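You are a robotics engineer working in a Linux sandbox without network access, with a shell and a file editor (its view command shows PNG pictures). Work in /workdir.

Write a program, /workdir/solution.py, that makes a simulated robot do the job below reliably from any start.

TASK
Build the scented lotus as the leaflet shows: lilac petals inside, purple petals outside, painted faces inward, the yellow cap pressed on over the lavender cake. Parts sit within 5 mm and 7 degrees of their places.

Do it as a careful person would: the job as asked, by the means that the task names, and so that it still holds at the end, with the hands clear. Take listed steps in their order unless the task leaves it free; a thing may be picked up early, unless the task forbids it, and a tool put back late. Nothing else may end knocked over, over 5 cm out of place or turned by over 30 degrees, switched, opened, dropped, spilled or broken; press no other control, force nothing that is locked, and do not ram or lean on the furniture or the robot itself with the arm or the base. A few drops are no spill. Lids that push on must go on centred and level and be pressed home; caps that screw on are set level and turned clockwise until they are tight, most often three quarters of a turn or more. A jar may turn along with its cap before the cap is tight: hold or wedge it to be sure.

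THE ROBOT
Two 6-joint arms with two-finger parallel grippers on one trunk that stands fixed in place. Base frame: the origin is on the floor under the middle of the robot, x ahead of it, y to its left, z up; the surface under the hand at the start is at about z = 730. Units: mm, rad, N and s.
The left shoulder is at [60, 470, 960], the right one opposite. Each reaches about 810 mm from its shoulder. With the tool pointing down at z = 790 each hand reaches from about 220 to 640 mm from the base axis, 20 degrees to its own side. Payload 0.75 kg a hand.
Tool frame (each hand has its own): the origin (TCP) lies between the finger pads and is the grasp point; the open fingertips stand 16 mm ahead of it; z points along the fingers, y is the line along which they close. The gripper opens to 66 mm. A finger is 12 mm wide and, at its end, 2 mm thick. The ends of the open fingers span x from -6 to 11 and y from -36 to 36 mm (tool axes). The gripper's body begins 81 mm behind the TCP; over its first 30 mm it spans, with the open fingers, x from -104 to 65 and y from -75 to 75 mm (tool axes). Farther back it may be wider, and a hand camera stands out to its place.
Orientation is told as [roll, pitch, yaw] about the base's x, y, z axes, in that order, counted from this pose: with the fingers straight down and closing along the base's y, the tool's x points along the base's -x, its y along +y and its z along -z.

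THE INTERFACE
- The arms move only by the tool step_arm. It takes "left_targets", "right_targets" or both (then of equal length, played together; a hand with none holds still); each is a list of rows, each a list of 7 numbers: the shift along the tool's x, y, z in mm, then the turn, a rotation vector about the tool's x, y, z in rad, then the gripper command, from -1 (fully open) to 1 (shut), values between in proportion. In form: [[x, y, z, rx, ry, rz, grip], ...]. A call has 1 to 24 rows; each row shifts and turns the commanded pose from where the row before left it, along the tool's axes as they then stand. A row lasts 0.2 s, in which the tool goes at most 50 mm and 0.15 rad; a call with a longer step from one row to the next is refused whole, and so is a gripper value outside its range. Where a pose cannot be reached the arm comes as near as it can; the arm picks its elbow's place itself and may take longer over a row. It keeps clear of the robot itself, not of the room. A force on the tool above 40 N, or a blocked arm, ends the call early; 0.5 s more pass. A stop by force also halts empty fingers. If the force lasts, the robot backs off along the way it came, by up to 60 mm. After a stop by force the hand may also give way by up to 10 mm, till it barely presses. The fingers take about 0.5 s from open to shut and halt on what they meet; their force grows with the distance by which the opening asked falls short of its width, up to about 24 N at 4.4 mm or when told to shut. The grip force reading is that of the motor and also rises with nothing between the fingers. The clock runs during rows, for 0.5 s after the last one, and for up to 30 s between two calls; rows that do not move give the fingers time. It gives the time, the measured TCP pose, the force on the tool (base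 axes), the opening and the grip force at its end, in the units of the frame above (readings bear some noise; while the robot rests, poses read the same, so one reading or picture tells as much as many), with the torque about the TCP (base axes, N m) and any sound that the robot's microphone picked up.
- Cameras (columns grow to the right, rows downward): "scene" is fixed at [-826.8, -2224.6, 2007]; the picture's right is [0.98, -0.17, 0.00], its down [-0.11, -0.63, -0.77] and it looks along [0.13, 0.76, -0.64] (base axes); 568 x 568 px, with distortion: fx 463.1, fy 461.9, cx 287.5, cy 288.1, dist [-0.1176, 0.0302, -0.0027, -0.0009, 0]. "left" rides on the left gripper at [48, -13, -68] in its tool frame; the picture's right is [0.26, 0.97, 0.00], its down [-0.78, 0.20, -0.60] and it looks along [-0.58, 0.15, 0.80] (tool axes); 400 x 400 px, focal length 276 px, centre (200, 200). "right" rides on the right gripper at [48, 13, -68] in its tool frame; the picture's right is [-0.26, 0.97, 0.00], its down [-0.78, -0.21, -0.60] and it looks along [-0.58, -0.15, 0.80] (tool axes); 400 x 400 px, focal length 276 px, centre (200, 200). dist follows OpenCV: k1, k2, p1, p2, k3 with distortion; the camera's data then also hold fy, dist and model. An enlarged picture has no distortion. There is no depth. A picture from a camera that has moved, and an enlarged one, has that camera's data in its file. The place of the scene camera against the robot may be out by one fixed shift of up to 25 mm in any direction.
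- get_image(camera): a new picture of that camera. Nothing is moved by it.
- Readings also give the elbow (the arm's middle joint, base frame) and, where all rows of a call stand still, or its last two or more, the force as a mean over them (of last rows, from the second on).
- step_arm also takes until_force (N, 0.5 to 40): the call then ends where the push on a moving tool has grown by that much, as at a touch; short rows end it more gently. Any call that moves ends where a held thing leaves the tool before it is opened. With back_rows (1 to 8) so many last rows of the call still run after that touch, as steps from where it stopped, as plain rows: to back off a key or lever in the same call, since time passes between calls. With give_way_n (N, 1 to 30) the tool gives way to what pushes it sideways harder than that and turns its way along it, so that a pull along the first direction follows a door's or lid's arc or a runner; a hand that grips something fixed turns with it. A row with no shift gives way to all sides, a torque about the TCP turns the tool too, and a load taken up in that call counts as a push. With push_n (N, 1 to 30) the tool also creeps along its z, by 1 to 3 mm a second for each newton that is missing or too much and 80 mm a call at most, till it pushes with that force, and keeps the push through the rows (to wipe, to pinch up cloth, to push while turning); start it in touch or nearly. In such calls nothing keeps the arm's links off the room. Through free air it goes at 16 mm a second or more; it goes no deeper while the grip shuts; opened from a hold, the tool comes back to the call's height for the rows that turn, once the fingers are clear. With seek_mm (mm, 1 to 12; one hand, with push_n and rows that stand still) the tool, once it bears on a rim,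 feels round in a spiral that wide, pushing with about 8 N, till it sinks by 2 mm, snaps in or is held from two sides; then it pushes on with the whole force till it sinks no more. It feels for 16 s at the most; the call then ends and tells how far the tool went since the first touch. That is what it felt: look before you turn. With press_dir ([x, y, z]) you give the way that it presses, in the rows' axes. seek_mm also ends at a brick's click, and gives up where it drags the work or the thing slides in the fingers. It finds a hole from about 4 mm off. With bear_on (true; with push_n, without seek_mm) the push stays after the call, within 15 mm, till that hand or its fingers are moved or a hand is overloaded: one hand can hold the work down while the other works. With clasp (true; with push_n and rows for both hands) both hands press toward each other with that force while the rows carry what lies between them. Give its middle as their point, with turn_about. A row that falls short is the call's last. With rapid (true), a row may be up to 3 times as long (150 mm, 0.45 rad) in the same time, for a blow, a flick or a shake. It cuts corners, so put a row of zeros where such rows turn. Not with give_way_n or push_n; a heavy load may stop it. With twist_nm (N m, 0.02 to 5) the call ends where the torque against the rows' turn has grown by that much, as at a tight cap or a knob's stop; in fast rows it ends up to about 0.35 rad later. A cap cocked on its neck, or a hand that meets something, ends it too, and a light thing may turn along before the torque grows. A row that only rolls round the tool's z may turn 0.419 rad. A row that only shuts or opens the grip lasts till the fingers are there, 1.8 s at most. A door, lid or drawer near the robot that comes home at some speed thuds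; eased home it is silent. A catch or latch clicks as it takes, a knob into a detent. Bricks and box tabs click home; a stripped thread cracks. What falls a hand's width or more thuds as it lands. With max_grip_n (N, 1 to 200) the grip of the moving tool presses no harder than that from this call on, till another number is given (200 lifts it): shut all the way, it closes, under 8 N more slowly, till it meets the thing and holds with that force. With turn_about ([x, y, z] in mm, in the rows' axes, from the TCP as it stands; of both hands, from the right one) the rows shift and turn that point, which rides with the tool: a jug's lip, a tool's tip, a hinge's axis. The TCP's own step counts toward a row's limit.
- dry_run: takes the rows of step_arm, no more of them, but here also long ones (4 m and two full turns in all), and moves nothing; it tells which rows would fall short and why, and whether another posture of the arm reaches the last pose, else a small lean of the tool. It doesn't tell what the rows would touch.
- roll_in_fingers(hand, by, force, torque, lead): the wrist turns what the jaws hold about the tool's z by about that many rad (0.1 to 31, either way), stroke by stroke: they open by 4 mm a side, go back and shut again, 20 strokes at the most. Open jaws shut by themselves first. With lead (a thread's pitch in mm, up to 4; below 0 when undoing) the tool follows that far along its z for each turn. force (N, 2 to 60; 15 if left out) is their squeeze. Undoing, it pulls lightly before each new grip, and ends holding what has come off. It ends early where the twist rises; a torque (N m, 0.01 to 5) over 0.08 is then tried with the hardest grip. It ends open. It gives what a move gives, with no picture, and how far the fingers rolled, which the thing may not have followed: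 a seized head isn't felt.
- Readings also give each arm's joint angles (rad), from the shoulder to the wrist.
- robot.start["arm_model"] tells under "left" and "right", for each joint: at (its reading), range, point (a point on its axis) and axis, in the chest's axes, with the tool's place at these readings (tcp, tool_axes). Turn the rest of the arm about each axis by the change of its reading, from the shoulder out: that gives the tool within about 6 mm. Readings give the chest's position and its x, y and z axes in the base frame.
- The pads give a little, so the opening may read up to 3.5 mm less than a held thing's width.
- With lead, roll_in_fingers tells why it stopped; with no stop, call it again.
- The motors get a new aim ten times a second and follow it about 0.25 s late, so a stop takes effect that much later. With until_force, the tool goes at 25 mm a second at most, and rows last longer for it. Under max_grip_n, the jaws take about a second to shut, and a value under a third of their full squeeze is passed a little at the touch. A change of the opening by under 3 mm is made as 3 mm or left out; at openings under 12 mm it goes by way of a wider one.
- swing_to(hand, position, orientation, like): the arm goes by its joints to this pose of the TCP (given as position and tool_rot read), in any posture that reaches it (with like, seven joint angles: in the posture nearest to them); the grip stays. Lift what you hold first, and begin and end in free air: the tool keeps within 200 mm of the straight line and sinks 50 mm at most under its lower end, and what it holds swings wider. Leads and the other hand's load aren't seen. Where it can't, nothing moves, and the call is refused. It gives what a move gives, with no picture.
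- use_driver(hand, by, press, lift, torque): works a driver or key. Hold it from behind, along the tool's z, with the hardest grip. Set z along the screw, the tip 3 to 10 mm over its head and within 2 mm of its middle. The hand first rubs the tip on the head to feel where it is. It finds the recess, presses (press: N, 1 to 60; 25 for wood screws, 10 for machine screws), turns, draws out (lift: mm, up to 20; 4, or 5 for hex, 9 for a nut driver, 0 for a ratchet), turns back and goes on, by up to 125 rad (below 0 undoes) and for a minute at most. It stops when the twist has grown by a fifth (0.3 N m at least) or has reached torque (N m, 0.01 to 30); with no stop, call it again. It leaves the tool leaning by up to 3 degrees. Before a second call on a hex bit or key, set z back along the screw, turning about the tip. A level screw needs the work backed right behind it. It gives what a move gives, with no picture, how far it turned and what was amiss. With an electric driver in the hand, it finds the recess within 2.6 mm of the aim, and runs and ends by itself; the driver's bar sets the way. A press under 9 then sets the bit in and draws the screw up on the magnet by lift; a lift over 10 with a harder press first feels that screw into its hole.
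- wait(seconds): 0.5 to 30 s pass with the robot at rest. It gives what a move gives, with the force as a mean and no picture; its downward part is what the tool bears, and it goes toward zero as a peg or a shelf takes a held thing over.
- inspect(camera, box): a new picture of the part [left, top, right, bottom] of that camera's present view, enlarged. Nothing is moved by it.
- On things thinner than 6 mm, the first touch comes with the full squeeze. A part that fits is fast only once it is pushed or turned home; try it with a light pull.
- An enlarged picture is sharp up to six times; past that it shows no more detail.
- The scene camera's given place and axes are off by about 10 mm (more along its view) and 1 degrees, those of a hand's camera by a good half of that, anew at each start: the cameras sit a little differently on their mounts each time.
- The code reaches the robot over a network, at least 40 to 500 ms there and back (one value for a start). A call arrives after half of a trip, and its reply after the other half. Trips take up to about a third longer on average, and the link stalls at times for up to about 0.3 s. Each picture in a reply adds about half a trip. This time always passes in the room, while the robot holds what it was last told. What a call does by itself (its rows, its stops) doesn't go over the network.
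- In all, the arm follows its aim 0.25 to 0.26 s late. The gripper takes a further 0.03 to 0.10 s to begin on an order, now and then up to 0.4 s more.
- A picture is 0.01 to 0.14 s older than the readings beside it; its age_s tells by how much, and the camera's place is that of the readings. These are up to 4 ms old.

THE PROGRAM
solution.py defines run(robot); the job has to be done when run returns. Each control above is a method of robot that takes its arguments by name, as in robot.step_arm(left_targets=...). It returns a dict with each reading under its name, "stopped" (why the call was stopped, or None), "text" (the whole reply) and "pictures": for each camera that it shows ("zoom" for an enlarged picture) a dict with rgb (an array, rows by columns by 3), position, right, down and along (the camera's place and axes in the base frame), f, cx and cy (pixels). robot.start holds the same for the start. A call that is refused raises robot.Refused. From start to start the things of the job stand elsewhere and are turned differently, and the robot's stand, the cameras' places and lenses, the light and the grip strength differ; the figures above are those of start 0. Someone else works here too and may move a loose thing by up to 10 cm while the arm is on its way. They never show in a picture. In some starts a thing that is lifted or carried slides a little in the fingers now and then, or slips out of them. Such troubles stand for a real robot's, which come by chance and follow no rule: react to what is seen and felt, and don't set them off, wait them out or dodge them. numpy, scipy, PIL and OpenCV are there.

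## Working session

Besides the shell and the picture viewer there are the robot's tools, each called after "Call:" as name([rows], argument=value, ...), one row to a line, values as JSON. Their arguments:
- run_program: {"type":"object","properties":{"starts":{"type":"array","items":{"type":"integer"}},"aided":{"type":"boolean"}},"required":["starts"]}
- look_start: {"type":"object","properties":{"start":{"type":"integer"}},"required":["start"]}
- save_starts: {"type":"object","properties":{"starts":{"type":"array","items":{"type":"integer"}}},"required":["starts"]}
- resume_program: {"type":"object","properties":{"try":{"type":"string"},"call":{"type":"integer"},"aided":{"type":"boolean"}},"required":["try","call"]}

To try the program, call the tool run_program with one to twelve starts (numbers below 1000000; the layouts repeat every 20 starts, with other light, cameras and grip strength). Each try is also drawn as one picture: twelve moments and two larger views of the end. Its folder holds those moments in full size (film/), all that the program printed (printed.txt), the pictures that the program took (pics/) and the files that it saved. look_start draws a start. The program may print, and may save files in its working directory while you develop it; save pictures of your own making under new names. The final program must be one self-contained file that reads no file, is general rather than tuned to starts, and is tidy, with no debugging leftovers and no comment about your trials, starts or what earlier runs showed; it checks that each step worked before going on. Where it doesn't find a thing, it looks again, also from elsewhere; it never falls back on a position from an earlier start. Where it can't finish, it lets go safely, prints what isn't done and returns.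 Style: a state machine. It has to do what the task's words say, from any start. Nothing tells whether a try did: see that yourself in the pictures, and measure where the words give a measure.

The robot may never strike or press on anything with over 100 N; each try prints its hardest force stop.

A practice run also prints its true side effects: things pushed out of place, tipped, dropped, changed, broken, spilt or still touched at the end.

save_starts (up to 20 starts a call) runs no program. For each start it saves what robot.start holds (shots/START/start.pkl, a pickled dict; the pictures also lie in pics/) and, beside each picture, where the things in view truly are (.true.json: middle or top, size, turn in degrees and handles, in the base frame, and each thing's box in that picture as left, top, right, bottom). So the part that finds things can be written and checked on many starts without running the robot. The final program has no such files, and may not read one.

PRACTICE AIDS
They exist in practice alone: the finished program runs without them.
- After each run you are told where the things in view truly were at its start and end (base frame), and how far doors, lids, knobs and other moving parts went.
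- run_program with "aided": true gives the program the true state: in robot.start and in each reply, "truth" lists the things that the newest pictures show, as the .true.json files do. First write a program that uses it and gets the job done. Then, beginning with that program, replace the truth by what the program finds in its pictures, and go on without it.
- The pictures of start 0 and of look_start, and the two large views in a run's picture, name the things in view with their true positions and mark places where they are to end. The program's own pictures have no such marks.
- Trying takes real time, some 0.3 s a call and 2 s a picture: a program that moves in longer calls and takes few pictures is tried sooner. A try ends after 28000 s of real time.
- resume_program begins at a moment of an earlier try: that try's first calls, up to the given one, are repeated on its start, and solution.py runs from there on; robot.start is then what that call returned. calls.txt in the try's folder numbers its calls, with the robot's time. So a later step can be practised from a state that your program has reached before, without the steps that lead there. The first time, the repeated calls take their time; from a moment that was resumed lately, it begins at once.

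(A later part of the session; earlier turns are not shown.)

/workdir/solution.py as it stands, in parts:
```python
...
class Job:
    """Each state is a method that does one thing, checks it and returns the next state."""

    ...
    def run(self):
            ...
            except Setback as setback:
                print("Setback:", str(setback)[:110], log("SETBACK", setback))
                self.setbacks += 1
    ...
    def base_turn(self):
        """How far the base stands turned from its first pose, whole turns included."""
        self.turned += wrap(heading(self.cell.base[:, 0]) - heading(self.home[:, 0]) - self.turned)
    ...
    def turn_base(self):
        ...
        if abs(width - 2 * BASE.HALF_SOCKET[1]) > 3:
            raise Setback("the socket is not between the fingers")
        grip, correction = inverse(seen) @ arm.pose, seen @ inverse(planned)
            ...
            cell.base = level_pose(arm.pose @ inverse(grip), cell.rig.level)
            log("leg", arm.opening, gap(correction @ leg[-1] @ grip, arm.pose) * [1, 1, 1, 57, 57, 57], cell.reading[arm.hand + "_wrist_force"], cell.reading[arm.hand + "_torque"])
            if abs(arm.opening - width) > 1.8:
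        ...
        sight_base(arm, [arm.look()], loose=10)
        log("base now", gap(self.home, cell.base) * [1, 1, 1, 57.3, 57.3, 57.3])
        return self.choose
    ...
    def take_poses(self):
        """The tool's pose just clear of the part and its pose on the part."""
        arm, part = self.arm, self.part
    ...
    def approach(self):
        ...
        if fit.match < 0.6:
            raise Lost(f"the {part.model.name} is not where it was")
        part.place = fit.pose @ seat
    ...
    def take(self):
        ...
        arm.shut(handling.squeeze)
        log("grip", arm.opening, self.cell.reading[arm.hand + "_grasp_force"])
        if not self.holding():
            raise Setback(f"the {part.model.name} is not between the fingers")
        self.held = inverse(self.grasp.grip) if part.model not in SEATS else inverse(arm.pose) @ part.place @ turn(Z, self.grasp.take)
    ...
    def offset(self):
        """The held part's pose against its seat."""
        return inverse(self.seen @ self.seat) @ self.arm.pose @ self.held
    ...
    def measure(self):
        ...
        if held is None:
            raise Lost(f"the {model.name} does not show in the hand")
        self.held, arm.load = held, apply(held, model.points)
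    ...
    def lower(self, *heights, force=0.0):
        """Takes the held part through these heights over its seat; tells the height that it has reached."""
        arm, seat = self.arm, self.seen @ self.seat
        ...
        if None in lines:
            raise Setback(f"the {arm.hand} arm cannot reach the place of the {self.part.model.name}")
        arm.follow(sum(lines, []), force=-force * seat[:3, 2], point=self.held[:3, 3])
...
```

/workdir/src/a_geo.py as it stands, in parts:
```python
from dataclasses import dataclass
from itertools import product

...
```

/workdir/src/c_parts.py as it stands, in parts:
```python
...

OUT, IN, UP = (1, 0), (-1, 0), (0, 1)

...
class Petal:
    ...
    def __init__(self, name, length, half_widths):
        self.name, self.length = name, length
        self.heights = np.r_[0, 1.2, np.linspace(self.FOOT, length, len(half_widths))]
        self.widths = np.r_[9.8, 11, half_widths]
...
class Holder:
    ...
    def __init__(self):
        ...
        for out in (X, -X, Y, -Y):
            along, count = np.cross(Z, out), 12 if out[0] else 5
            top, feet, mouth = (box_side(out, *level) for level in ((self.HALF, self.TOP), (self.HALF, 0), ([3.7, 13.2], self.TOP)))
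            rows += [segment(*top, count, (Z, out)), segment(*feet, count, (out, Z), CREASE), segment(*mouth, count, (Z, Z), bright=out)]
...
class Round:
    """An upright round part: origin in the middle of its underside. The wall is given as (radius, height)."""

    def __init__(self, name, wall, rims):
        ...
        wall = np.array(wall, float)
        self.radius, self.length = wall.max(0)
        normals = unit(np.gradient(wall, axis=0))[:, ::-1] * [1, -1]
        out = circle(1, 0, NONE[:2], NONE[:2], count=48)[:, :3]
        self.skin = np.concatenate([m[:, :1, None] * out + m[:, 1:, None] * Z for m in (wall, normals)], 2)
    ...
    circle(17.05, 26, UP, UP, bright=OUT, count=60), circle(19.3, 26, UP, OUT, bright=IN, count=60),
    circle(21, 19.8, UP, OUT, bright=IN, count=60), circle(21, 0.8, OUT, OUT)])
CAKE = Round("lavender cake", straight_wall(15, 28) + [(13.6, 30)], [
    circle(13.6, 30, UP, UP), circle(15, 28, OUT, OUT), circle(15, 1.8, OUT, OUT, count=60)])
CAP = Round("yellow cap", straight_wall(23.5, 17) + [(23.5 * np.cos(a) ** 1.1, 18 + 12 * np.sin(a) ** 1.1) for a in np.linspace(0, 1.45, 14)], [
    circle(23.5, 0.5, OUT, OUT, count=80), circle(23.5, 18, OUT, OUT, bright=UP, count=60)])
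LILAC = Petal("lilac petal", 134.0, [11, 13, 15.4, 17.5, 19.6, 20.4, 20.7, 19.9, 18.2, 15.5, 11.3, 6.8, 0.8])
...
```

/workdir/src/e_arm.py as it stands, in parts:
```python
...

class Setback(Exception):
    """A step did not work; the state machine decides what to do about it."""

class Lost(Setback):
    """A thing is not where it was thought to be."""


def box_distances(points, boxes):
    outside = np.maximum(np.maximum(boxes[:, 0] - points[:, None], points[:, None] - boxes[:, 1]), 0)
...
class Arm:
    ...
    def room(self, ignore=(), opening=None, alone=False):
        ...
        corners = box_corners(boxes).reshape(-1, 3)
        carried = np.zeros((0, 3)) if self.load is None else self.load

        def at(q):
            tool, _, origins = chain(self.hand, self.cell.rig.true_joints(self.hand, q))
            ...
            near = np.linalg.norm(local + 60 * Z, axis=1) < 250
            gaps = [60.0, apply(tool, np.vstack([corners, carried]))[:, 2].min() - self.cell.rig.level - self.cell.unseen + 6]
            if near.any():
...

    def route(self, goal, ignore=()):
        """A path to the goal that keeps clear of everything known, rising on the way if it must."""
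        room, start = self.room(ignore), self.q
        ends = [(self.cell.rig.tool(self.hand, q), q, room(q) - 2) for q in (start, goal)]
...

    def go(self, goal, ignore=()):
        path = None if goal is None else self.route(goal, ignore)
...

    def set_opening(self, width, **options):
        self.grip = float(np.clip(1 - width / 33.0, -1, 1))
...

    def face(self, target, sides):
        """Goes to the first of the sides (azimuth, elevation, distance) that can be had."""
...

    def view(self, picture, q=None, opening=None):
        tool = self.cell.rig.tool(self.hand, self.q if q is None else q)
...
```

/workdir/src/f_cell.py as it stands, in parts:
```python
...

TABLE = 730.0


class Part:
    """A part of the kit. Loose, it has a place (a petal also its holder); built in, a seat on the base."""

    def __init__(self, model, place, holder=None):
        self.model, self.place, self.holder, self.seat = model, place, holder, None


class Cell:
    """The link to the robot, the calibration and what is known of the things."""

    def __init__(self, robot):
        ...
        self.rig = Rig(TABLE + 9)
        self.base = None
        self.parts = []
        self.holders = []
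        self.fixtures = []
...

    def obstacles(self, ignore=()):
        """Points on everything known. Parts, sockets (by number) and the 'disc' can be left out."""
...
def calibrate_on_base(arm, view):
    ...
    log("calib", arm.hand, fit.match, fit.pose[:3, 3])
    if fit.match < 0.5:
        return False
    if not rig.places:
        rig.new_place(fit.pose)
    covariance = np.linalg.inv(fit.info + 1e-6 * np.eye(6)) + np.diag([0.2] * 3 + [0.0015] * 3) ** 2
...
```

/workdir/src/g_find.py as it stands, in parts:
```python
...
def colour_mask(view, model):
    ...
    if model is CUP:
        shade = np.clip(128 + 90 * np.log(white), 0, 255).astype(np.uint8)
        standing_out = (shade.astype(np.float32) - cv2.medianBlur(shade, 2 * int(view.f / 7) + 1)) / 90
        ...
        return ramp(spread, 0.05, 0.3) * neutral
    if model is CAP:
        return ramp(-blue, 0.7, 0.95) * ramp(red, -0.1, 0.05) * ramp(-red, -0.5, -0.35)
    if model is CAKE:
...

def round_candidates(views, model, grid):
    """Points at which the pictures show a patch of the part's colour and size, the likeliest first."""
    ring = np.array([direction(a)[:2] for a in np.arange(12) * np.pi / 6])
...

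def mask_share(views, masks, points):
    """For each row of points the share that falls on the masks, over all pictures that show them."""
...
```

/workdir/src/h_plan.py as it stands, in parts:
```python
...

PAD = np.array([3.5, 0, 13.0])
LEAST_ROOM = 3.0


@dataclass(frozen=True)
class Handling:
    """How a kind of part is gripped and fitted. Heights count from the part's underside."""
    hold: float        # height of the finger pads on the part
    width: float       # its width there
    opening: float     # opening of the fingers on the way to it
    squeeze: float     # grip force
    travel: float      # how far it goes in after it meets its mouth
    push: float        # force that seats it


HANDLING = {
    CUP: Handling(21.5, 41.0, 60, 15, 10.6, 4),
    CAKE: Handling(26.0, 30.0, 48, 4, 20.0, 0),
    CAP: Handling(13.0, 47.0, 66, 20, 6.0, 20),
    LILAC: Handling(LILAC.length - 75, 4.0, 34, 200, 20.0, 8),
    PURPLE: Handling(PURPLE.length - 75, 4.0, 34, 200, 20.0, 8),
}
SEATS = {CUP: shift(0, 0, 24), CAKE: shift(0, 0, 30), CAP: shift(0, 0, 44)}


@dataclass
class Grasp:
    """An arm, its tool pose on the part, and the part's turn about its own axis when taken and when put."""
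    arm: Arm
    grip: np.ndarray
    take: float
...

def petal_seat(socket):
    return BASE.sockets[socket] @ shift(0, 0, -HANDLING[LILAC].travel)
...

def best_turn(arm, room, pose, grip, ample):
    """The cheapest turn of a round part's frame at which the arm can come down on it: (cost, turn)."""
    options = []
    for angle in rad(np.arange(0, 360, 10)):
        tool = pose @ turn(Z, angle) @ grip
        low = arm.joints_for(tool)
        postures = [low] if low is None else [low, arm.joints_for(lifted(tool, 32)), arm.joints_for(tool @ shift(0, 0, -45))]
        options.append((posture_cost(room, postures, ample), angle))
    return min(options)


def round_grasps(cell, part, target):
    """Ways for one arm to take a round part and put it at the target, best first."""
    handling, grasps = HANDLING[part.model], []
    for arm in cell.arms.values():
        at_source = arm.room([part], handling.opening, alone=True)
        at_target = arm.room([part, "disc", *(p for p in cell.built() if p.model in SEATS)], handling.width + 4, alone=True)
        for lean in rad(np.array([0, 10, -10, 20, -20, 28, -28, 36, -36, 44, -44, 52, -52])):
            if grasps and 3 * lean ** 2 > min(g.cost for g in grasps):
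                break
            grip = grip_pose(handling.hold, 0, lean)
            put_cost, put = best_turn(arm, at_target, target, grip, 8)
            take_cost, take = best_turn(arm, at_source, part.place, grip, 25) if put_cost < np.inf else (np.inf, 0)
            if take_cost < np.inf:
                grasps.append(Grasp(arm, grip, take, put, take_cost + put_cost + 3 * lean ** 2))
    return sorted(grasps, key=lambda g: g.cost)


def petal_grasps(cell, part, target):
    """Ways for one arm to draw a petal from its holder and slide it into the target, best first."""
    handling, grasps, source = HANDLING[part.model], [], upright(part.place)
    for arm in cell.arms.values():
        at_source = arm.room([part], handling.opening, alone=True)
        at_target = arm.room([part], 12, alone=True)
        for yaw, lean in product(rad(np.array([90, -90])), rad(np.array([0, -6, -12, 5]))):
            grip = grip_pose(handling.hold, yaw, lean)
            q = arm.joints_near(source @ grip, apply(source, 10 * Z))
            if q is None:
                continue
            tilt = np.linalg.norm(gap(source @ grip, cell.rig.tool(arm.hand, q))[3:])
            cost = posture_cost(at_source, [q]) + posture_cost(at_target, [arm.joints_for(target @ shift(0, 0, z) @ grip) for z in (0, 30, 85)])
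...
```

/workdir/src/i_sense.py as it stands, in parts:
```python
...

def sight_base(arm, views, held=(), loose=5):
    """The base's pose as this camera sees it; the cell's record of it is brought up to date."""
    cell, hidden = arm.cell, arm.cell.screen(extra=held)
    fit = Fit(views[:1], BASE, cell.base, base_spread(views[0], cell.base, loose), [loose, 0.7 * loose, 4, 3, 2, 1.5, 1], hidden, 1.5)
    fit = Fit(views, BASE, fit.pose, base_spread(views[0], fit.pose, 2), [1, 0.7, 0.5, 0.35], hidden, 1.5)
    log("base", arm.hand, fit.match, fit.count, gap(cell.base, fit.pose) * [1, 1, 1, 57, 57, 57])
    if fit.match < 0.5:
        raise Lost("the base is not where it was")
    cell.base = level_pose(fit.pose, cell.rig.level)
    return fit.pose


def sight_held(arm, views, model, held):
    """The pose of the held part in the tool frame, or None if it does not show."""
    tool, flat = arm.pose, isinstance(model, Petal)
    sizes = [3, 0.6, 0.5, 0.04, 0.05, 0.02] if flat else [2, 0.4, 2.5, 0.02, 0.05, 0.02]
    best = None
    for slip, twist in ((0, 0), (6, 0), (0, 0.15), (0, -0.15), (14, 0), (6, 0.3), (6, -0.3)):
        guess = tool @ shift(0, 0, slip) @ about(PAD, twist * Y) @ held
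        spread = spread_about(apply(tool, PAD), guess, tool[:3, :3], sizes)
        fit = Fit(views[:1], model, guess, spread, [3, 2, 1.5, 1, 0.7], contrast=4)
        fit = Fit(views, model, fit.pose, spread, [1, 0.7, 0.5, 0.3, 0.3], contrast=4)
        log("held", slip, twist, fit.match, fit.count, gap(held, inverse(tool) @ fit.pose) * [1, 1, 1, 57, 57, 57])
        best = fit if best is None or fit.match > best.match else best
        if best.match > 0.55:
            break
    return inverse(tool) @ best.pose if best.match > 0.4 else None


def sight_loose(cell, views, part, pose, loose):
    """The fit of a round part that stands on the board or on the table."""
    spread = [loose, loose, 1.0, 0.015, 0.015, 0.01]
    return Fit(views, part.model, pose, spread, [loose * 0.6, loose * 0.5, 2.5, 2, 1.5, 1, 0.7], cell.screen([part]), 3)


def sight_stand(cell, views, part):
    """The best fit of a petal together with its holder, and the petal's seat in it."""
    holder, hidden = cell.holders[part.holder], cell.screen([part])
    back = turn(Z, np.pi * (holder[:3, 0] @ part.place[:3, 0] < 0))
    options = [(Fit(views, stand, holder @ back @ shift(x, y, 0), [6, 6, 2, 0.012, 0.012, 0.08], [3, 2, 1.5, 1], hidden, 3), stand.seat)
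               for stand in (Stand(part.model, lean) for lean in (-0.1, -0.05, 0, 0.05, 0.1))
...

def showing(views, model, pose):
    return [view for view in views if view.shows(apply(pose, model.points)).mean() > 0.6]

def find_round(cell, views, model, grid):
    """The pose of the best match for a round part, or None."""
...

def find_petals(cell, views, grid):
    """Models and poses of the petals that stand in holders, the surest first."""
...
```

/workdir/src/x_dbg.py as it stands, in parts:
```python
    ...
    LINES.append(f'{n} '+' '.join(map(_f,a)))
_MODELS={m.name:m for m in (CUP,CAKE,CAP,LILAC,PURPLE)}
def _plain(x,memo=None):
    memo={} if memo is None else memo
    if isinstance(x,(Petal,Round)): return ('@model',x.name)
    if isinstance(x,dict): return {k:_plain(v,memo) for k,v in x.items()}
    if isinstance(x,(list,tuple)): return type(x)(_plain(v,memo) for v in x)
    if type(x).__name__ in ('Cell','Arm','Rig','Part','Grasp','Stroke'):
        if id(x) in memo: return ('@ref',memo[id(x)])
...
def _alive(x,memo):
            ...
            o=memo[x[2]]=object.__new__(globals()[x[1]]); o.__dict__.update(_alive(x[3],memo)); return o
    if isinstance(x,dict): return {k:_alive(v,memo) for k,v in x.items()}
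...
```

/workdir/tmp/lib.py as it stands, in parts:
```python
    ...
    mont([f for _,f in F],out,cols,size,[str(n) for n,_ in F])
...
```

View /workdir/tmp/m.png

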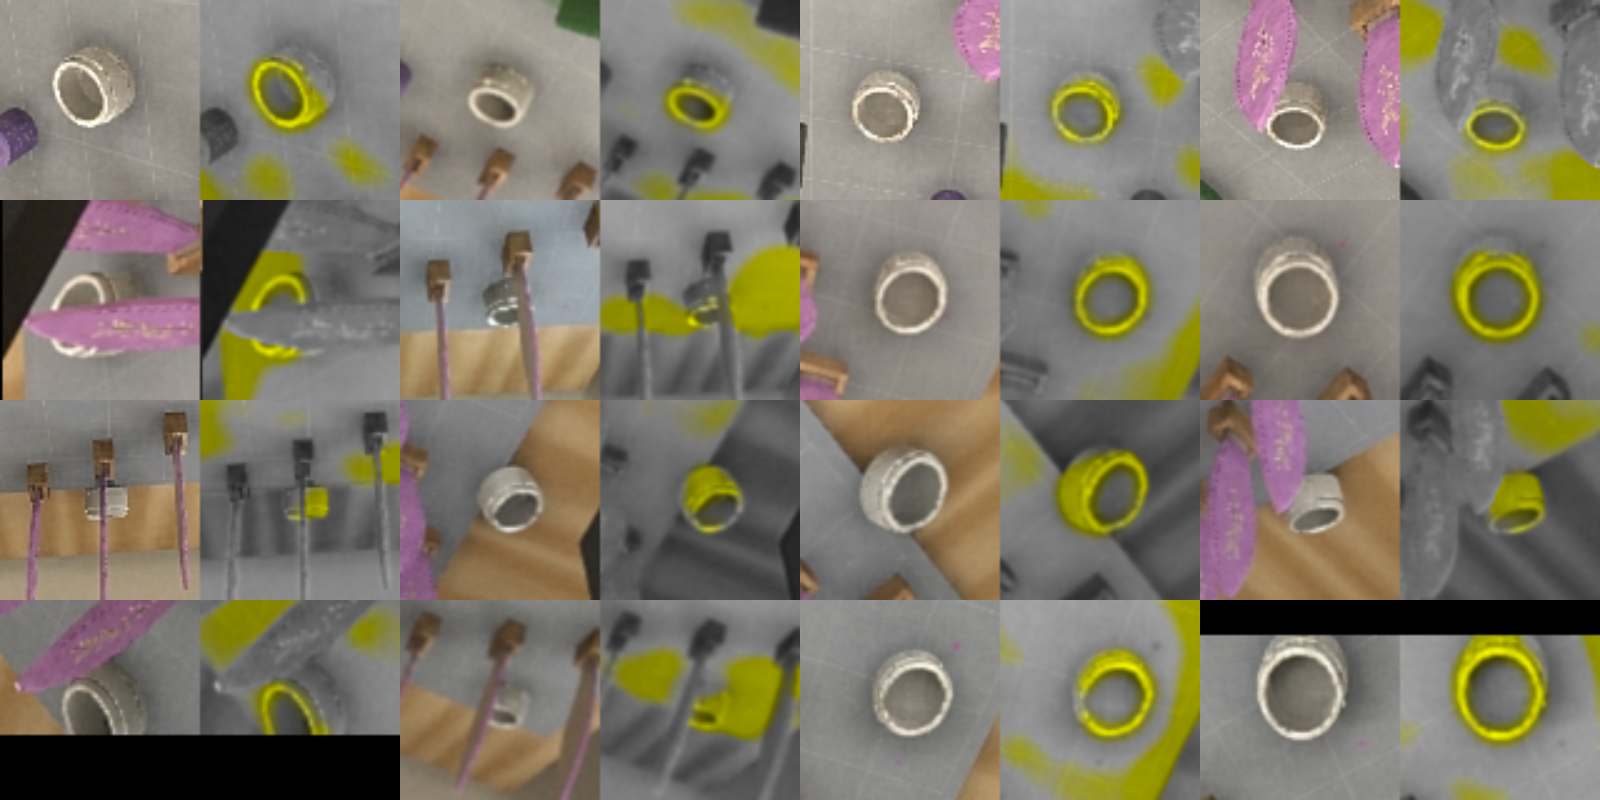

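```bash
cd /workdir && python3 - <<'E'
s=open('src/g_find.py').read()
a=s.index("        shade = np.clip(128"); b=s.index("    if model is CAP:\n        return ramp(-blue")
s=s[:a]+"""        neutral = ramp(-np.abs(red - 0.04), -0.22, -0.14) * ramp(-np.abs(blue + 0.08), -0.28, -0.18) * ramp(white, 0.3, 0.4) * view.free
        relief = cv2.morphologyEx(np.log(white), cv2.MORPH_GRADIENT, np.ones((3, 3))) * cv2.erode(neutral, np.ones((5, 5)))
        return ramp(cv2.GaussianBlur(ramp(relief, 0.12, 0.3), (0, 0), view.f / 80), 0.06, 0.25) * neutral
"""+s[b:]
open('src/g_find.py','w').write(s)
E
python3 tmp/t2.py;  python3 tmp/t.py | head -10
```

```text
019_start102 | 15:0.87 248:0.37 305:0.36 | 9:0.89 | 11:0.74
019_start103 | 17:0.63 365:0.51 366:0.35 | 1:0.89 | 7:0.91
019_start104 | 10:0.75 317:0.50 417:0.47 | 7:0.93 | 7:0.89
019_start107 | 5:0.78 381:0.47 458:0.34 | 4:0.91 | 11:0.72
019_start108 | 3:0.80 315:0.41 376:0.33 | 10:0.77 | 6:0.73
019_start109 | 4:0.85 376:0.26 459:0.24 | 10:0.82 | 8:0.87
019_start110 | 5:0.86 292:0.50 341:0.39 | 7:0.83 | 2:0.90
019_start111 | 3:0.83 359:0.33 105:0.29 | 6:0.88 | 5:0.89
019_start112 | 10:0.65 300:0.55 397:0.30 | 6:0.92 | 8:0.87
019_start113 | 7:0.86 150:0.49 233:0.35 | 4:0.83 | 3:0.77
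```

View /workdir/tmp/m.png

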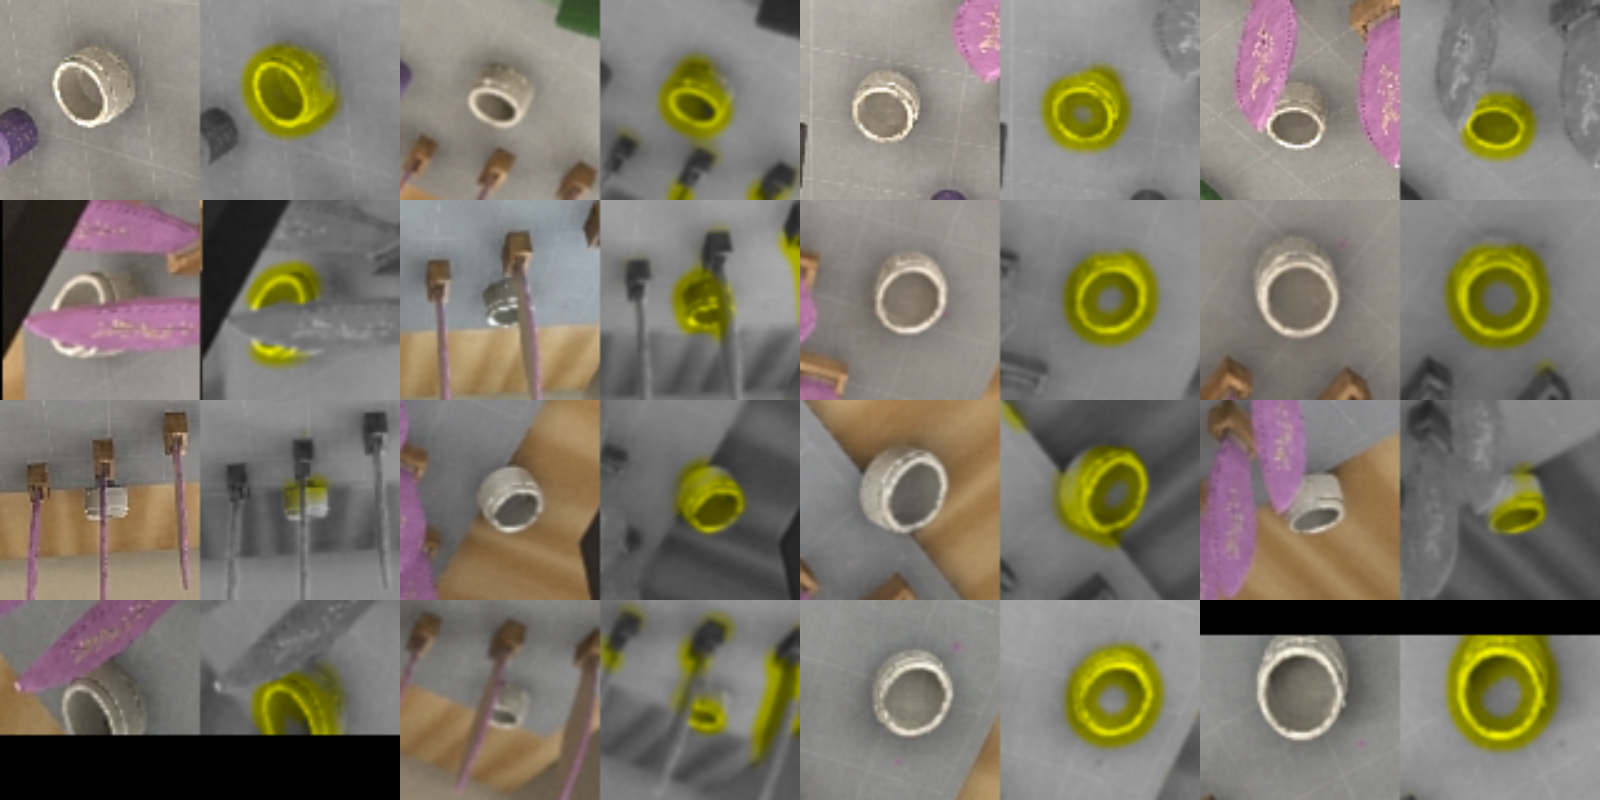

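```bash
cd /workdir && cp -r src tmp/src_019 && python3 - <<'E'
def sub(f,*pairs):
    s=open(f).read()
    for a,b in pairs:
        assert s.count(a)==1,(f,a,s.count(a))
        s=s.replace(a,b)
    open(f,'w').write(s)
open('tmp/sub.py','w').write('''def sub(f,*pairs):
    f='/workdir/src/'+f; s=open(f).read()
    for a,b in pairs:
        assert s.count(a)==1,(f,a,s.count(a))
        s=s.replace(a,b)
    open(f,'w').write(s)
def cut(f,start,end,new):
    f='/workdir/src/'+f; s=open(f).read(); assert s.count(start)==1,(start,s.count(start)); a=s.index(start); b=s.index(end,a+1) if end else len(s)
    open(f,'w').write(s[:a]+new+s[b:])
''')
exec(open('tmp/sub.py').read())
sub('c_parts.py',
 ("OUT, IN, UP = (1, 0), (-1, 0), (0, 1)","OUT, IN, UP, UNDER = (1, 0), (-1, 0), (0, 1), (0, -1)"),
 ("12 if out[0] else 5\n","12 if out[0] else 9\n"),
 ("circle(21, 0.8, OUT, OUT)])","circle(21, 0.8, OUT, UNDER)])"),
 ("circle(15, 1.8, OUT, OUT, count=60)])","circle(15, 1.8, OUT, OUT, count=60), circle(13.6, 0, UNDER, UNDER)])"),
 ("circle(23.5, 0.5, OUT, OUT, count=80),","circle(23.5, 0.5, OUT, UNDER, count=80), circle(20.5, 0, UNDER, UNDER, bright=OUT),"),
 ('"""An upright round part:','"""A round part:'),
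 ("        self.radius, self.length = wall.max(0)\n","        self.radius, self.length = wall.max(0)\n        self.middle = self.length / 2 * Z\n"),
 ("        self.name, self.length = name, length\n","        self.name, self.length, self.middle = name, length, length / 2 * Z\n"),
)
sub('e_arm.py',
 ("""        carried = np.zeros((0, 3)) if self.load is None else self.load
""","""        carried = np.zeros((0, 3)) if self.load is None else self.load
        floor = self.cell.rig.level + self.cell.unseen - 6 + np.r_[0.1 * np.maximum(-corners[:, 2], 0), np.zeros(len(carried))]
"""),
 ("apply(tool, np.vstack([corners, carried]))[:, 2].min() - self.cell.rig.level - self.cell.unseen + 6]","(apply(tool, np.vstack([corners, carried]))[:, 2] - floor).min()]"),
 ('''class Lost(Setback):
    """A thing is not where it was thought to be."""


''',''),
)
cut('e_arm.py','    def face(self','    def view(self','''    def vantages(self, points, hidden, elevations, distances):
        """Sides (azimuth, elevation, distance) from which little hides the points, those on the arm's side first."""
        middle = points.mean(0)
        towards = heading(SHOULDER[self.hand] - middle)
        sides = [(towards + rad(a), rad(e), d) for d in distances for e in elevations for a in (0, 35, -35, 70, -70, 105, -105, 140, -140)]
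        return sorted(sides, key=lambda s: int(8 * hidden(points, middle + s[2] * direction(*s[:2])).mean() + 0.5))

    def face(self, target, sides):
        """Goes to the first of the sides that can be had and tells the direction from the target to the camera."""
        room = self.room()
        for side in sides:
            q = self.view_joints(target, *side, room)
            if q is not None and self.route(q) is not None:
                self.go(q)
                return direction(*side[:2])
        return None

''')
cut('f_cell.py','class Part:','class Cell','''class Part:
    """A part of the kit. Loose and found, it has a place (a standing petal also a holder); built in, a seat on the base."""

    def __init__(self, model):
        self.model = model
        self.place = self.holder = self.seat = None


''')
sub('f_cell.py',("        self.parts = []\n","        self.parts = [Part(model) for model in ORDER]\n"),
 ("TABLE = 730.0\n","TABLE = 730.0\nORDER = [CUP, CAKE, CAP] + [LILAC] * 5 + [PURPLE] * 5\n"),
 ('''    def obstacles(self''','''    def loose(self, model):
        return [part for part in self.parts if part.model is model and part.place is not None]

    def missing(self):
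        return [part for part in self.parts if part.place is None and part.seat is None]

    def obstacles(self'''))
sub('g_find.py',("* cv2.erode(neutral, np.ones((5, 5)))\n","* cv2.erode(neutral, np.ones((5, 5)))\n        relief *= ramp(cv2.dilate(white, np.ones((5, 5))), 0.7, 0.95)\n"))
E
python3 tmp/t.py | head -10
```

```text
019_start102 | 12:0.87 250:0.39 305:0.34 | 9:0.89 | 11:0.74
019_start103 | 8:0.62 356:0.38 366:0.35 | 1:0.89 | 7:0.91
019_start104 | 10:0.75 305:0.45 417:0.45 | 7:0.93 | 7:0.89
019_start107 | 5:0.79 377:0.34 458:0.31 | 4:0.91 | 11:0.72
019_start108 | 5:0.79 376:0.32 311:0.29 | 10:0.77 | 6:0.73
019_start109 | 2:0.84 376:0.27 459:0.24 | 10:0.82 | 8:0.87
019_start110 | 1:0.81 287:0.44 341:0.37 | 7:0.83 | 2:0.90
019_start111 | 3:0.83 359:0.28 102:0.21 | 6:0.88 | 5:0.89
019_start112 | 10:0.63 298:0.41 392:0.30 | 6:0.92 | 8:0.87
019_start113 | 7:0.88 147:0.45 233:0.35 | 4:0.83 | 3:0.77
```

```bash
cd /workdir && python3 - <<'E'
exec(open('tmp/sub.py').read())
sub('h_plan.py',("CAP: Handling(13.0, 47.0, 66, 20, 6.0, 20)","CAP: Handling(13.0, 47.0, 66, 20, 6.0, 28)"))
cut('h_plan.py','@dataclass\nclass Grasp','def petal_seat','''@dataclass
class Grasp:
    """An arm, its tool pose on the part, and the part's turn about its own axis when taken and when put."""
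    arm: Arm
    grip: np.ndarray
    take: float
    put: float
    cost: float


@dataclass
class Goal:
    """Where a part is to go: a seat on the base, in a holder, or (with no fixture) on the open board."""
    fixture: object
    pose: np.ndarray       # of the fixture
    seat: np.ndarray
    travel: float = 0.0
    push: float = 0.0
    holder: int = None

    @property
    def target(self):
        return self.pose @ self.seat


''')
cut('h_plan.py','def best_turn','@dataclass\nclass Stroke','''def best_turn(arm, room, pose, grip, ample):
    """The cheapest turn of a round part's frame at which the arm can come down on it: (cost, turn)."""
    options = [(np.inf, 0.0)]
    for angle in rad(np.arange(0, 360, 10)):
        tool = pose @ turn(Z, angle) @ grip
        low = arm.joints_for(tool) if tool[2, 2] < -0.5 and abs(tool[2, 1]) < 0.4 else None
        if low is not None:
            postures = [low, arm.joints_for(lifted(tool, 32)), arm.joints_for(tool @ shift(0, 0, -45))]
            options.append((posture_cost(room, postures, ample) + 1.5 * np.arccos(min(-tool[2, 2], 1)) ** 2 + 6 * tool[2, 1] ** 2, angle))
    return min(options)


def round_takes(cell, part, source, seating):
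    """Ways to take a round part. Grips near its top can seat it; grips at its middle can turn it over."""
    handling, takes = HANDLING[part.model], []
    leans = (10, 20, 28, 36, 44, 52) if seating else (20, 36, 44, 52, 70, 90, 110, 128, 136, 144)
    for arm in cell.arms.values():
        room = arm.room([part], handling.opening, alone=True)
        for lean in rad(np.r_[0, leans, np.negative(leans)]):
            grip = grip_pose(handling.hold if seating else part.model.length / 2, 0, lean)
            cost, angle = best_turn(arm, room, source, grip, 25)
            if cost < np.inf:
                takes.append(Grasp(arm, grip, angle, 0, cost))
    return sorted(takes, key=lambda g: g.cost)


def best_put(cell, part, takes, target):
    """The best of these grasps for putting the round part at the target, or None."""
    best, nested = None, [part, "disc", *(p for p in cell.built() if p.model in SEATS)]
    on_base = np.linalg.norm((target - cell.base)[:2, 3]) < BASE.RADIUS
    for take in takes:
        if best and take.cost > best.cost:
            break
        room = take.arm.room(nested if on_base else [part], HANDLING[part.model].width + 4, alone=True)
        cost, angle = best_turn(take.arm, room, target, take.grip, 8 if on_base else 25)
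        if take.cost + cost < (best.cost if best else np.inf):
            best = replace(take, put=angle, cost=take.cost + cost)
    return best


def free_spots(cell, part):
    """Places on the board, between the holders, with the most room round them."""
    hull = cv2.convexHull(np.float32([pose[:2, 3] for pose in [cell.base, *cell.holders]]))
    spots = floor_grid(cell.base[:3, 3], (200, 400), 20.0).reshape(-1, 3)
    spots = spots[[cv2.pointPolygonTest(hull, tuple(spot[:2]), True) > -10 for spot in spots]]
    rooms = np.linalg.norm(spots[:, None, :2] - cell.obstacles([part])[:, :2], axis=2).min(1)
    return spots[peaks(spots, rooms, 45, 70, 6)]


def plan_round(cell, part, goal):
    """A grasp that takes a round part to its goal, else to a place from which one does: (source, grasp, goal)."""
    model = part.model
    over = shift(*model.middle) @ turn(Y, np.pi) @ shift(*-model.middle)
    sources = [part.place, part.place @ over] if model is CAKE else [part.place]
    direct = [(source, best_put(cell, part, round_takes(cell, part, source, True), goal.target), goal) for source in sources]
    if any(plan[1] for plan in direct):
        return min((plan for plan in direct if plan[1]), key=lambda plan: plan[1].cost)
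    spots = free_spots(cell, part)
    rests = [shift(*spot) for spot in spots] + [shift(*spot + model.radius * Z) @ turn(Z, rad(a)) @ turn(Y, np.pi / 2) @ shift(*-model.middle)
                                                for spot in spots for a in range(0, 360, 45)]
    takes = [round_takes(cell, part, source, False) for source in sources]
    for rest, (source, options) in product(rests, zip(sources, takes)):
        grasp = best_put(cell, part, options, rest)
        if grasp and best_put(cell, part, round_takes(cell, part, rest, True), goal.target):
            return source, grasp, Goal(None, np.eye(4), rest)
    return None


def face_grasp(cell, part, source, target):
    """The best way for one arm to draw a petal out by its faces and slide it into the target, or None."""
    handling, grasps = HANDLING[part.model], []
    for arm in cell.arms.values():
        at_source = arm.room([part], handling.opening, alone=True)
        at_target = arm.room([part], 12, alone=True)
        for yaw, lean in product(rad(np.array([90, -90])), rad(np.array([0, -6, -12, 5]))):
            grip = grip_pose(handling.hold, yaw, lean)
            q = arm.joints_near(source @ grip, apply(source, 10 * Z))
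            if q is None:
                continue
            tilt = np.linalg.norm(gap(source @ grip, cell.rig.tool(arm.hand, q))[3:])
            cost = posture_cost(at_source, [q]) + posture_cost(at_target, [arm.joints_for(target @ shift(0, 0, z) @ grip) for z in (0, 30, 85)])
            if cost < np.inf and tilt < rad(8):
                grasps.append(Grasp(arm, grip, 0, 0, cost + 10 * tilt + 3 * abs(lean + 0.1)))
    return min(grasps, key=lambda g: g.cost, default=None)


def holder_goals(cell, arm, part, held):
    """The empty holders into which the arm can put a petal that it holds so: (cost, goal), best first."""
    room, goals = arm.room([part], alone=True), []
    for index in set(range(len(cell.holders))) - {other.holder for other in cell.parts}:
        for way in (0, np.pi):
            goal = Goal(HOLDER, cell.holders[index], turn(Z, way) @ HOLDER.SEAT, HOLDER.TOP - HOLDER.SEAT[2, 3], 4, index)
            goals.append((posture_cost(room, [arm.joints_for(lifted(goal.target, z) @ inverse(held)) for z in (0, 35)]), goal))
    return sorted((entry for entry in goals if entry[0] < np.inf), key=lambda entry: entry[0])


def plan_petal(cell, part, goal):
    """A grasp that takes a petal to its goal: (source, grasp, goal)."""
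    source = part.place if part.holder is None else upright(part.place)
    grasp = face_grasp(cell, part, source, goal.target)
    return grasp and (part.place, grasp, goal)


''')
sub('a_geo.py',("from dataclasses import dataclass\n","from collections import Counter\nfrom dataclasses import dataclass, replace\n"))

cut('g_find.py','def round_candidates','def mask_share','''def round_candidates(views, model, grid, heights=(15,)):
    """Points over the grid at which the pictures show a patch of the part's colour and size: (score, point), best first."""
    ring = np.array([direction(a)[:2] for a in np.arange(12) * np.pi / 6])
    middles = np.vstack([grid + height * Z for height in heights])
    total, seen = np.zeros(middles.shape[:2]), np.zeros(middles.shape[:2])
    for view in views:
        mask, score, shown = colour_mask(view, model), np.zeros(total.shape), view.shows(middles)
        size = view.f / np.maximum(apply(inverse(view.pose), middles[shown])[:, None, 2:], 1) * ring
        inner, outer = (sample(mask, view.project(middles[shown])[:, None] + r * size) for r in (0.6 * model.radius, 1.2 * model.radius + 9))
        score[shown] = np.sort(inner - outer, 1)[:, 2:8].mean(1)
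        total += 0.3 * score + 0.7 * cv2.dilate(score, np.ones((5, 5))) * shown
        seen += shown
    spots, scores = middles.reshape(-1, 3), (total / (seen + 0.6)).ravel()
    best = peaks(spots, scores, 0.25, 45, 4)
    near = [(np.linalg.norm(spots - spots[i], axis=1) < 25) & (scores > scores[i] - 0.04) for i in best]
    return [(scores[i], spots[plateau].mean(0)) for i, plateau in zip(best, near)]


''')

cut('i_sense.py','def sight_base','def showing','''def sight_base(arm, views, held=(), loose=5):
    """The base's pose as this camera sees it; the cell's record of it is brought up to date."""
    cell, hidden = arm.cell, arm.cell.screen(extra=held)
    fit = Fit(views[:1], BASE, cell.base, base_spread(views[0], cell.base, loose), [loose, 0.7 * loose, 4, 3, 2, 1.5, 1], hidden, 1.5)
    fit = Fit(views, BASE, fit.pose, base_spread(views[0], fit.pose, 2), [1, 0.7, 0.5, 0.35], hidden, 1.5)
    log("base", arm.hand, fit.match, fit.count, gap(cell.base, fit.pose) * [1, 1, 1, 57, 57, 57])
    cell.base_lost = fit.match < 0.5
    if cell.base_lost:
        raise Setback("the base is not where it was")
    cell.base = level_pose(fit.pose, cell.rig.level)
    return fit.pose


def evidence(fit):
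    return fit.match ** 2 * fit.count


def sight_held(arm, views, model, held):
    """The pose of the held part in the tool frame, or None if it does not show."""
    tool, flat = arm.pose, isinstance(model, Petal)
    sizes = [3, 0.6, 2.5, 0.04, 0.05, 0.02] if flat else [2, 0.4, 2.5, 0.02, 0.05, 0.02]

    def attempt(across, along, twist):
        guess = tool @ shift(across, 0, along) @ about(PAD, twist * Y) @ held
        spread = spread_about(apply(tool, PAD), guess, tool[:3, :3], sizes)
        fit = Fit(views[:1], model, guess, spread, [3, 2, 1.5, 1, 0.7], contrast=4)
        return Fit(views, model, fit.pose, spread, [1, 0.7, 0.5, 0.3, 0.3], contrast=4)

    best = attempt(0, 0, 0)
    move = gap(held, inverse(tool) @ best.pose)
    log("held", best.match, best.count, move * [1, 1, 1, 57, 57, 57])
    if best.match < 0.6 or np.linalg.norm(move[:3]) > 8 or np.linalg.norm(move[3:]) > 0.08:
        slips = product((0, -7, 7, -14, 14), (0, 12), (0, -0.12, 0.12, -0.25, 0.25, -0.4, 0.4)) if flat else \\
            product((0, -5, 5), (0, 6), (0, -0.2, 0.2, -0.4, 0.4, -0.65, 0.65))
        best = max((attempt(*slip) for slip in slips), key=evidence)
        log("held again", best.match, best.count, gap(held, inverse(tool) @ best.pose) * [1, 1, 1, 57, 57, 57])
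    return inverse(tool) @ best.pose if best.match > 0.4 else None


def squared(model, pose):
    """A round part's pose, made plumb or level where it nearly is."""
    axis = pose[:3, 2]
    ideal = max((Z, -Z, unit(axis * [1, 1, 0])), key=lambda way: way @ axis)
    return about(apply(pose, model.middle), swing(axis, ideal)) @ pose if ideal @ axis > np.cos(rad(8)) else pose


def overlap(view, mask, model, pose, hidden):
    """How well a round part's outline and the patch of its colour agree, from 0 to 1."""
    body = np.zeros(mask.shape, np.float32)
    cv2.fillConvexPoly(body, cv2.convexHull(view.project(apply(pose, model.skin[..., :3].reshape(-1, 3))).round().astype(np.int32)), 1)
    return (body * mask * view.free).sum() / ((np.maximum(body, mask) * view.free).sum() + 1)


def sight_posture(cell, views, part, middle):
    """The fit of a round part that stands or lies in any way near a point."""
    model, hidden, fits = part.model, cell.screen([part]), []
    masks = [colour_mask(view, model) for view in views]
    rings = ((90, 1), (65, 6), (33, 9), (0, 12), (-40, 8), (-89, 1))
    for axis in (direction(2 * np.pi * k / count, rad(elevation)) for elevation, count in rings for k in range(count)):
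        guess = frame(rotation(swing(Z, axis)), middle - axis * model.length / 2)
        fit = Fit(views, model, guess, spread_about(middle, guess, np.eye(3), [6] * 3 + [0.15] * 3), [4, 3, 2, 1.5, 1, 0.7], hidden, 4)
        fit.shape = np.mean([overlap(view, mask, model, fit.pose, hidden) for view, mask in zip(views, masks)])
        fits.append(fit)
    fits.sort(key=lambda fit: -fit.match - fit.shape * (model is not CUP))
    log("posture", *[(f.match, f.shape, f.count, f.pose[:3, 2]) for f in fits[:6]])
    return fits[0]


def sight_loose(cell, views, part):
    """The fit of a loose round part near its known pose."""
    middle, tilt = apply(part.place, part.model.middle), 0.015 if part.place[2, 2] > 0.999 else 0.05
    spread = spread_about(middle, part.place, np.eye(3), [5, 5, 2.5, tilt, tilt, tilt])
    fit = Fit(views[:1], part.model, part.place, spread, [3, 2.5, 2, 1.5, 1, 0.7], cell.screen([part]), 3)
    return Fit(views, part.model, fit.pose, spread, [1, 0.7, 0.5], cell.screen([part]), 3)


def sight_stand(cell, views, part):
    """The best fit of a petal together with its holder, and the petal's seat in it."""
    holder, hidden = cell.holders[part.holder], cell.screen([part])
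    back = turn(Z, np.pi * (holder[:3, 0] @ part.place[:3, 0] < 0))
    options = [(Fit(views, stand, holder @ back @ shift(x, y, 0), [6, 6, 2, 0.012, 0.012, 0.08], [3, 2, 1.5, 1], hidden, 3), stand.seat)
               for stand in (Stand(part.model, lean) for lean in (-0.1, -0.05, 0, 0.05, 0.1))
               for x, y in product((0, -7, 7, -14, 14), (0, -9, 9))]
    return max(options, key=lambda option: evidence(option[0]))


def sight_holder(cell, views, goal, held):
    """The pose of an empty holder as this camera sees it, or None."""
    fits = [Fit(views, HOLDER, goal.pose @ shift(x, y, 0), [5, 5, 2, 0.012, 0.012, 0.06], [2.5, 2, 1.5, 1, 0.7, 0.5], cell.screen(extra=held), 3)
            for x, y in product((0, -6, 6, -12, 12), repeat=2)]
    fit = max(fits, key=evidence)
    log("holder", fit.match, fit.count, gap(goal.pose, fit.pose) * [1, 1, 1, 57, 57, 57])
    return fit.pose if fit.match > 0.5 else None


def sight_seated(cell, views, part, base):
    """The best fit of a part at or above its seat."""
    seat, hidden, fits = base @ part.seat, cell.screen([part], [(BASE, base)]), []
    for rise in np.arange(0, HANDLING[part.model].travel + 2, 4.0):
        guess = seat @ shift(0, 0, rise)
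        spread = spread_about(apply(guess, 10 * Z), guess, seat[:3, :3], [0.7, 0.7, 3, 0.05, 0.05, 0.03])
        fit = Fit(views[:1], part.model, guess, spread, [3, 2, 1.5, 1], hidden, 3)
        fits.append(Fit(views, part.model, fit.pose, spread, [1, 0.7, 0.5], hidden, 3))
    return max(fits, key=lambda fit: fit.match)


''')
cut('i_sense.py','def find_round','def find_petals','')
sub('i_sense.py',("def overlap(view, mask, model, pose, hidden)","def overlap(view, mask, model, pose)"),("overlap(view, mask, model, fit.pose, hidden)","overlap(view, mask, model, fit.pose)"))
sub('f_cell.py',("        self.base = None\n","        self.base, self.base_lost = None, False\n"))
E
cat > src/j_job.py <<'E'


# ----------------------------------------------------------- state machine

KEEP_OUT = np.array([[205, y, z] for y in range(-260, 261, 20) for z in range(0, 261, 20)])
WIDE_OPEN = 66
PETAL_HEIGHT = 165.0
STATIONS = [  # target against the base (x, y to the arm's side), and azimuth, elevation and distance of the camera
    [(-70, 270, 185, 70, 420), (-150, 220, 165, 62, 340), (-40, 300, 145, 55, 420), (10, 280, 225, 52, 400)],
    [(-150, 80, 140, 75, 380), (-130, 260, 205, 60, 330), (-100, 470, 190, 75, 400), (80, 450, 160, 55, 400),
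     (0, 300, 170, 45, 350), (90, 180, 130, 60, 400)],
]


class Job:
    """Each state is a method that does one thing, checks it and returns the next state."""

    def __init__(self, robot):
        self.cell = Cell(robot)
        self.visits = Counter()
        self.arm = self.part = self.grasp = self.goal = self.held = self.origin = None
        self.home, self.turned, self.turn_left, self.axle = None, 0.0, 0.0, 55.0
        self.sequences = {}
        self.shots, self.decoys, self.unchecked = [], [], []
        self.last_seen = self.trouble = None
        self.reviewed = False

    def run(self):
        state = self.calibrate
        while state:
            if self.count(state, 1) > 16:
                state = self.stop if self.trouble else self.give_up
            log("STATE", state.__name__)
            try:
                state = state()
            except Setback as setback:
                print("Setback:", str(setback)[:110], log("SETBACK", setback))
                state = self.recover

    def count(self, state, more=0):
        """How often a state has been entered with this many parts built in."""
        key = state.__name__, len(self.cell.built()), self.trouble
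        self.visits[key] += more
        return self.visits[key]

    @property
    def handling(self):
        return HANDLING[self.part.model]

    @property
    def is_round(self):
        return self.part.model in SEATS

    def rest(self, arm):
        q = arm.joints_for(shift(270, -SIDE[arm.hand] * 330, 1090 + 60 * (arm.load is not None)) @ DOWN)
        if np.abs(q - arm.q).max() > 0.05:
            self.arm, acting = arm, self.arm
            arm.go(q)
            self.arm = acting

    def engage(self, arm, opening=WIDE_OPEN):
        """Makes an empty arm the acting one, with the other out of its way."""
        self.rest(arm.other)
        self.arm = arm
        arm.anchor()
        if abs(arm.opening - opening) > 3:
            arm.set_opening(opening)
        return arm

    def free_arms(self, point):
        arms = [arm for arm in self.cell.arms.values() if arm.load is None]
        return sorted(arms, key=lambda arm: np.linalg.norm(SHOULDER[arm.hand] - point))

    # ----- what comes next

    def choose(self):
        cell = self.cell
        if cell.base is None:
            return self.calibrate
        if cell.base_lost:
            return self.find_base
        if self.held is not None:
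            return self.carry
        if self.trouble:
            return self.stop
        if self.unchecked:
            self.part = self.unchecked[0]
            return self.check
        models = [part.model for part in cell.parts if part.seat is None]
        if not models:
            return self.stop if self.reviewed else self.review
        if self.last_seen is not None:
            return self.look_near
        if cell.missing() and self.count(self.survey) < (2 if cell.loose(models[0]) else 4):
            return self.survey
        if not cell.loose(models[0]):
            return self.give_up
        cell.unseen = 0.0
        self.part = min(cell.loose(models[0]), key=lambda part: (part.holder is not None, np.linalg.norm(part.place[:2, 3])))
        if self.is_round:
            self.goal = Goal(BASE, cell.base, SEATS[self.part.model], self.handling.travel, self.handling.push)
            return self.examine
        socket, turn_wanted = next(step for step in self.sequence(self.part.model) if self.is_empty(step[0]))
        self.goal = Goal(BASE, cell.base, petal_seat(socket), self.handling.travel, self.handling.push)
        self.turn_left = turn_wanted - self.base_turn()
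        in_socket = np.linalg.norm((self.part.place - self.goal.target)[:3, 3]) < 30
        return self.turn_base if abs(self.turn_left) > rad(12) and not in_socket else self.plan

    def sequence(self, model):
        """The sockets for one kind of petal, each with the turn of the base that brings it to hand."""
        if model not in self.sequences:
            middle = np.mean([part.place[:3, 3] for part in self.cell.loose(model)], 0)
            towards = heading(min(SHOULDER.values(), key=lambda s: np.linalg.norm(s - middle)) - self.home[:3, 3])
            handy = min(range(model is PURPLE, 10, 2), key=lambda k: abs(wrap(heading(self.home[:, 0]) + rad(36) * k - towards)))
            self.sequences[model] = [((handy + 2 * step) % 10, -rad(72) * step) for step in range(5)][::1 if model is LILAC else -1]
        return self.sequences[model]

    def is_empty(self, socket):
        return not any(np.allclose(part.seat, petal_seat(socket)) for part in self.cell.built())

    def base_turn(self):
        """How far the base stands turned from its first pose, whole turns included."""
        self.turned += wrap(heading(self.cell.base[:, 0]) - heading(self.home[:, 0]) - self.turned)
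        return self.turned

    def plan(self):
        plan = (plan_round if self.is_round else plan_petal)(self.cell, self.part, self.goal)
        if not plan:
            raise Setback(f"no arm can get at the {self.part.model.name}")
        self.part.place, self.grasp, self.goal = plan
        log("grasp", self.grasp.arm.hand, self.grasp.grip[:3, 2], self.grasp.take * 57.3, self.grasp.put * 57.3, self.grasp.cost, self.goal.target[:3, 3])
        return self.approach

    # ----- getting to know the scene

    def shoot(self, arm):
        self.shots.append((arm, arm.q, arm.opening, self.cell.robot.get_image(camera=arm.hand)["pictures"][arm.hand]))
        return self.views()[-1]

    def views(self):
        return [arm.view(picture, q, opening) for arm, q, opening, picture in self.shots]

    def calibrate(self):
        cell = self.cell
        for arm in cell.arms.values():
            self.arm = arm
            arm.anchor()
            if self.count(self.calibrate) > 1:
                arm.face(np.array([450, -SIDE[arm.hand] * 60 * self.count(self.calibrate), TABLE]), [(np.pi, rad(70), d) for d in (420, 360)])
            self.shoot(arm)
            calibrate_mount(arm, self.shots[-1][3])
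        centre, score = spot_base(self.views(), cell.rig.level)
        if score < 0.2:
            raise Setback("the base is not in view")
        self.shots = []
        for arm in cell.arms.values():
            self.arm, towards, sightings = arm, heading(SHOULDER[arm.hand] - centre), 0
            for aside, elevation, distance in ((0, 68, 300), (45, 55, 340), (-40, 60, 320), (20, 50, 300), (-20, 75, 340)):
                sides = [(towards + rad(aside * f), rad(elevation - e), distance + 4 * e) for f in (1, 0.7, 0.4) for e in (0, 8, 14)]
                if sightings < 3 and arm.face(centre + 25 * Z, sides) is not None:
                    self.shoot(arm)
                    if arm.hand not in cell.rig.mounts:
                        calibrate_mount(arm, self.shots[-1][3])
                    if calibrate_on_base(arm, self.views()[-1]):
                        centre, sightings = cell.rig.base()[:3, 3], sightings + 1
            self.rest(arm)
            if sightings < 2:
                raise Setback(f"the {arm.hand} camera does not make out the base")
        cell.base = self.home = cell.rig.base()
        for arm in cell.arms.values():
            arm.tone = board_tone([view for view, shot in zip(self.views(), self.shots) if shot[0] is arm], cell.base)
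        cell.fixtures.append(cell.base[:3, 3] + KEEP_OUT)
        return self.survey

    def survey(self):
        """Looks over both halves of the board, from other sides each time."""
        cell, tries = self.cell, self.count(self.survey) - 1
        cell.unseen = PETAL_HEIGHT if len(cell.holders) < 10 else 0.0
        for arm in cell.arms.values():
            side = -SIDE[self.engage(arm).hand]
            for x, y, azimuth, elevation, distance in STATIONS[tries % 2]:
                sides = [(side * rad(azimuth + 20 * (tries // 2)), rad(elevation - e), distance - d) for e in (0, 6, 12) for d in (0, 40, 80)]
                if arm.face(self.home[:3, 3] + [x, side * y, 35], sides) is not None:
                    self.shoot(arm)
        self.take_stock(floor_grid(self.home[:3, 3] - 70 * X, (260, 620)), (15,), 0.3)
        return self.choose

    def look_near(self):
        """Looks for a part round the place where it was last."""
        cell, spot, self.last_seen = self.cell, self.last_seen * [1, 1, 0] + self.cell.rig.level * Z, None
        arm, ways = self.engage(self.free_arms(spot)[0]), []
        sides = arm.vantages(spot[None] + 20 * Z, cell.screen(), (72, 60, 50), (380, 320))
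        for _ in range(3):
            way = arm.face(spot + 20 * Z, [s for s in sides if all(direction(*s[:2]) @ w < np.cos(rad(28)) for w in ways)])
            if way is not None:
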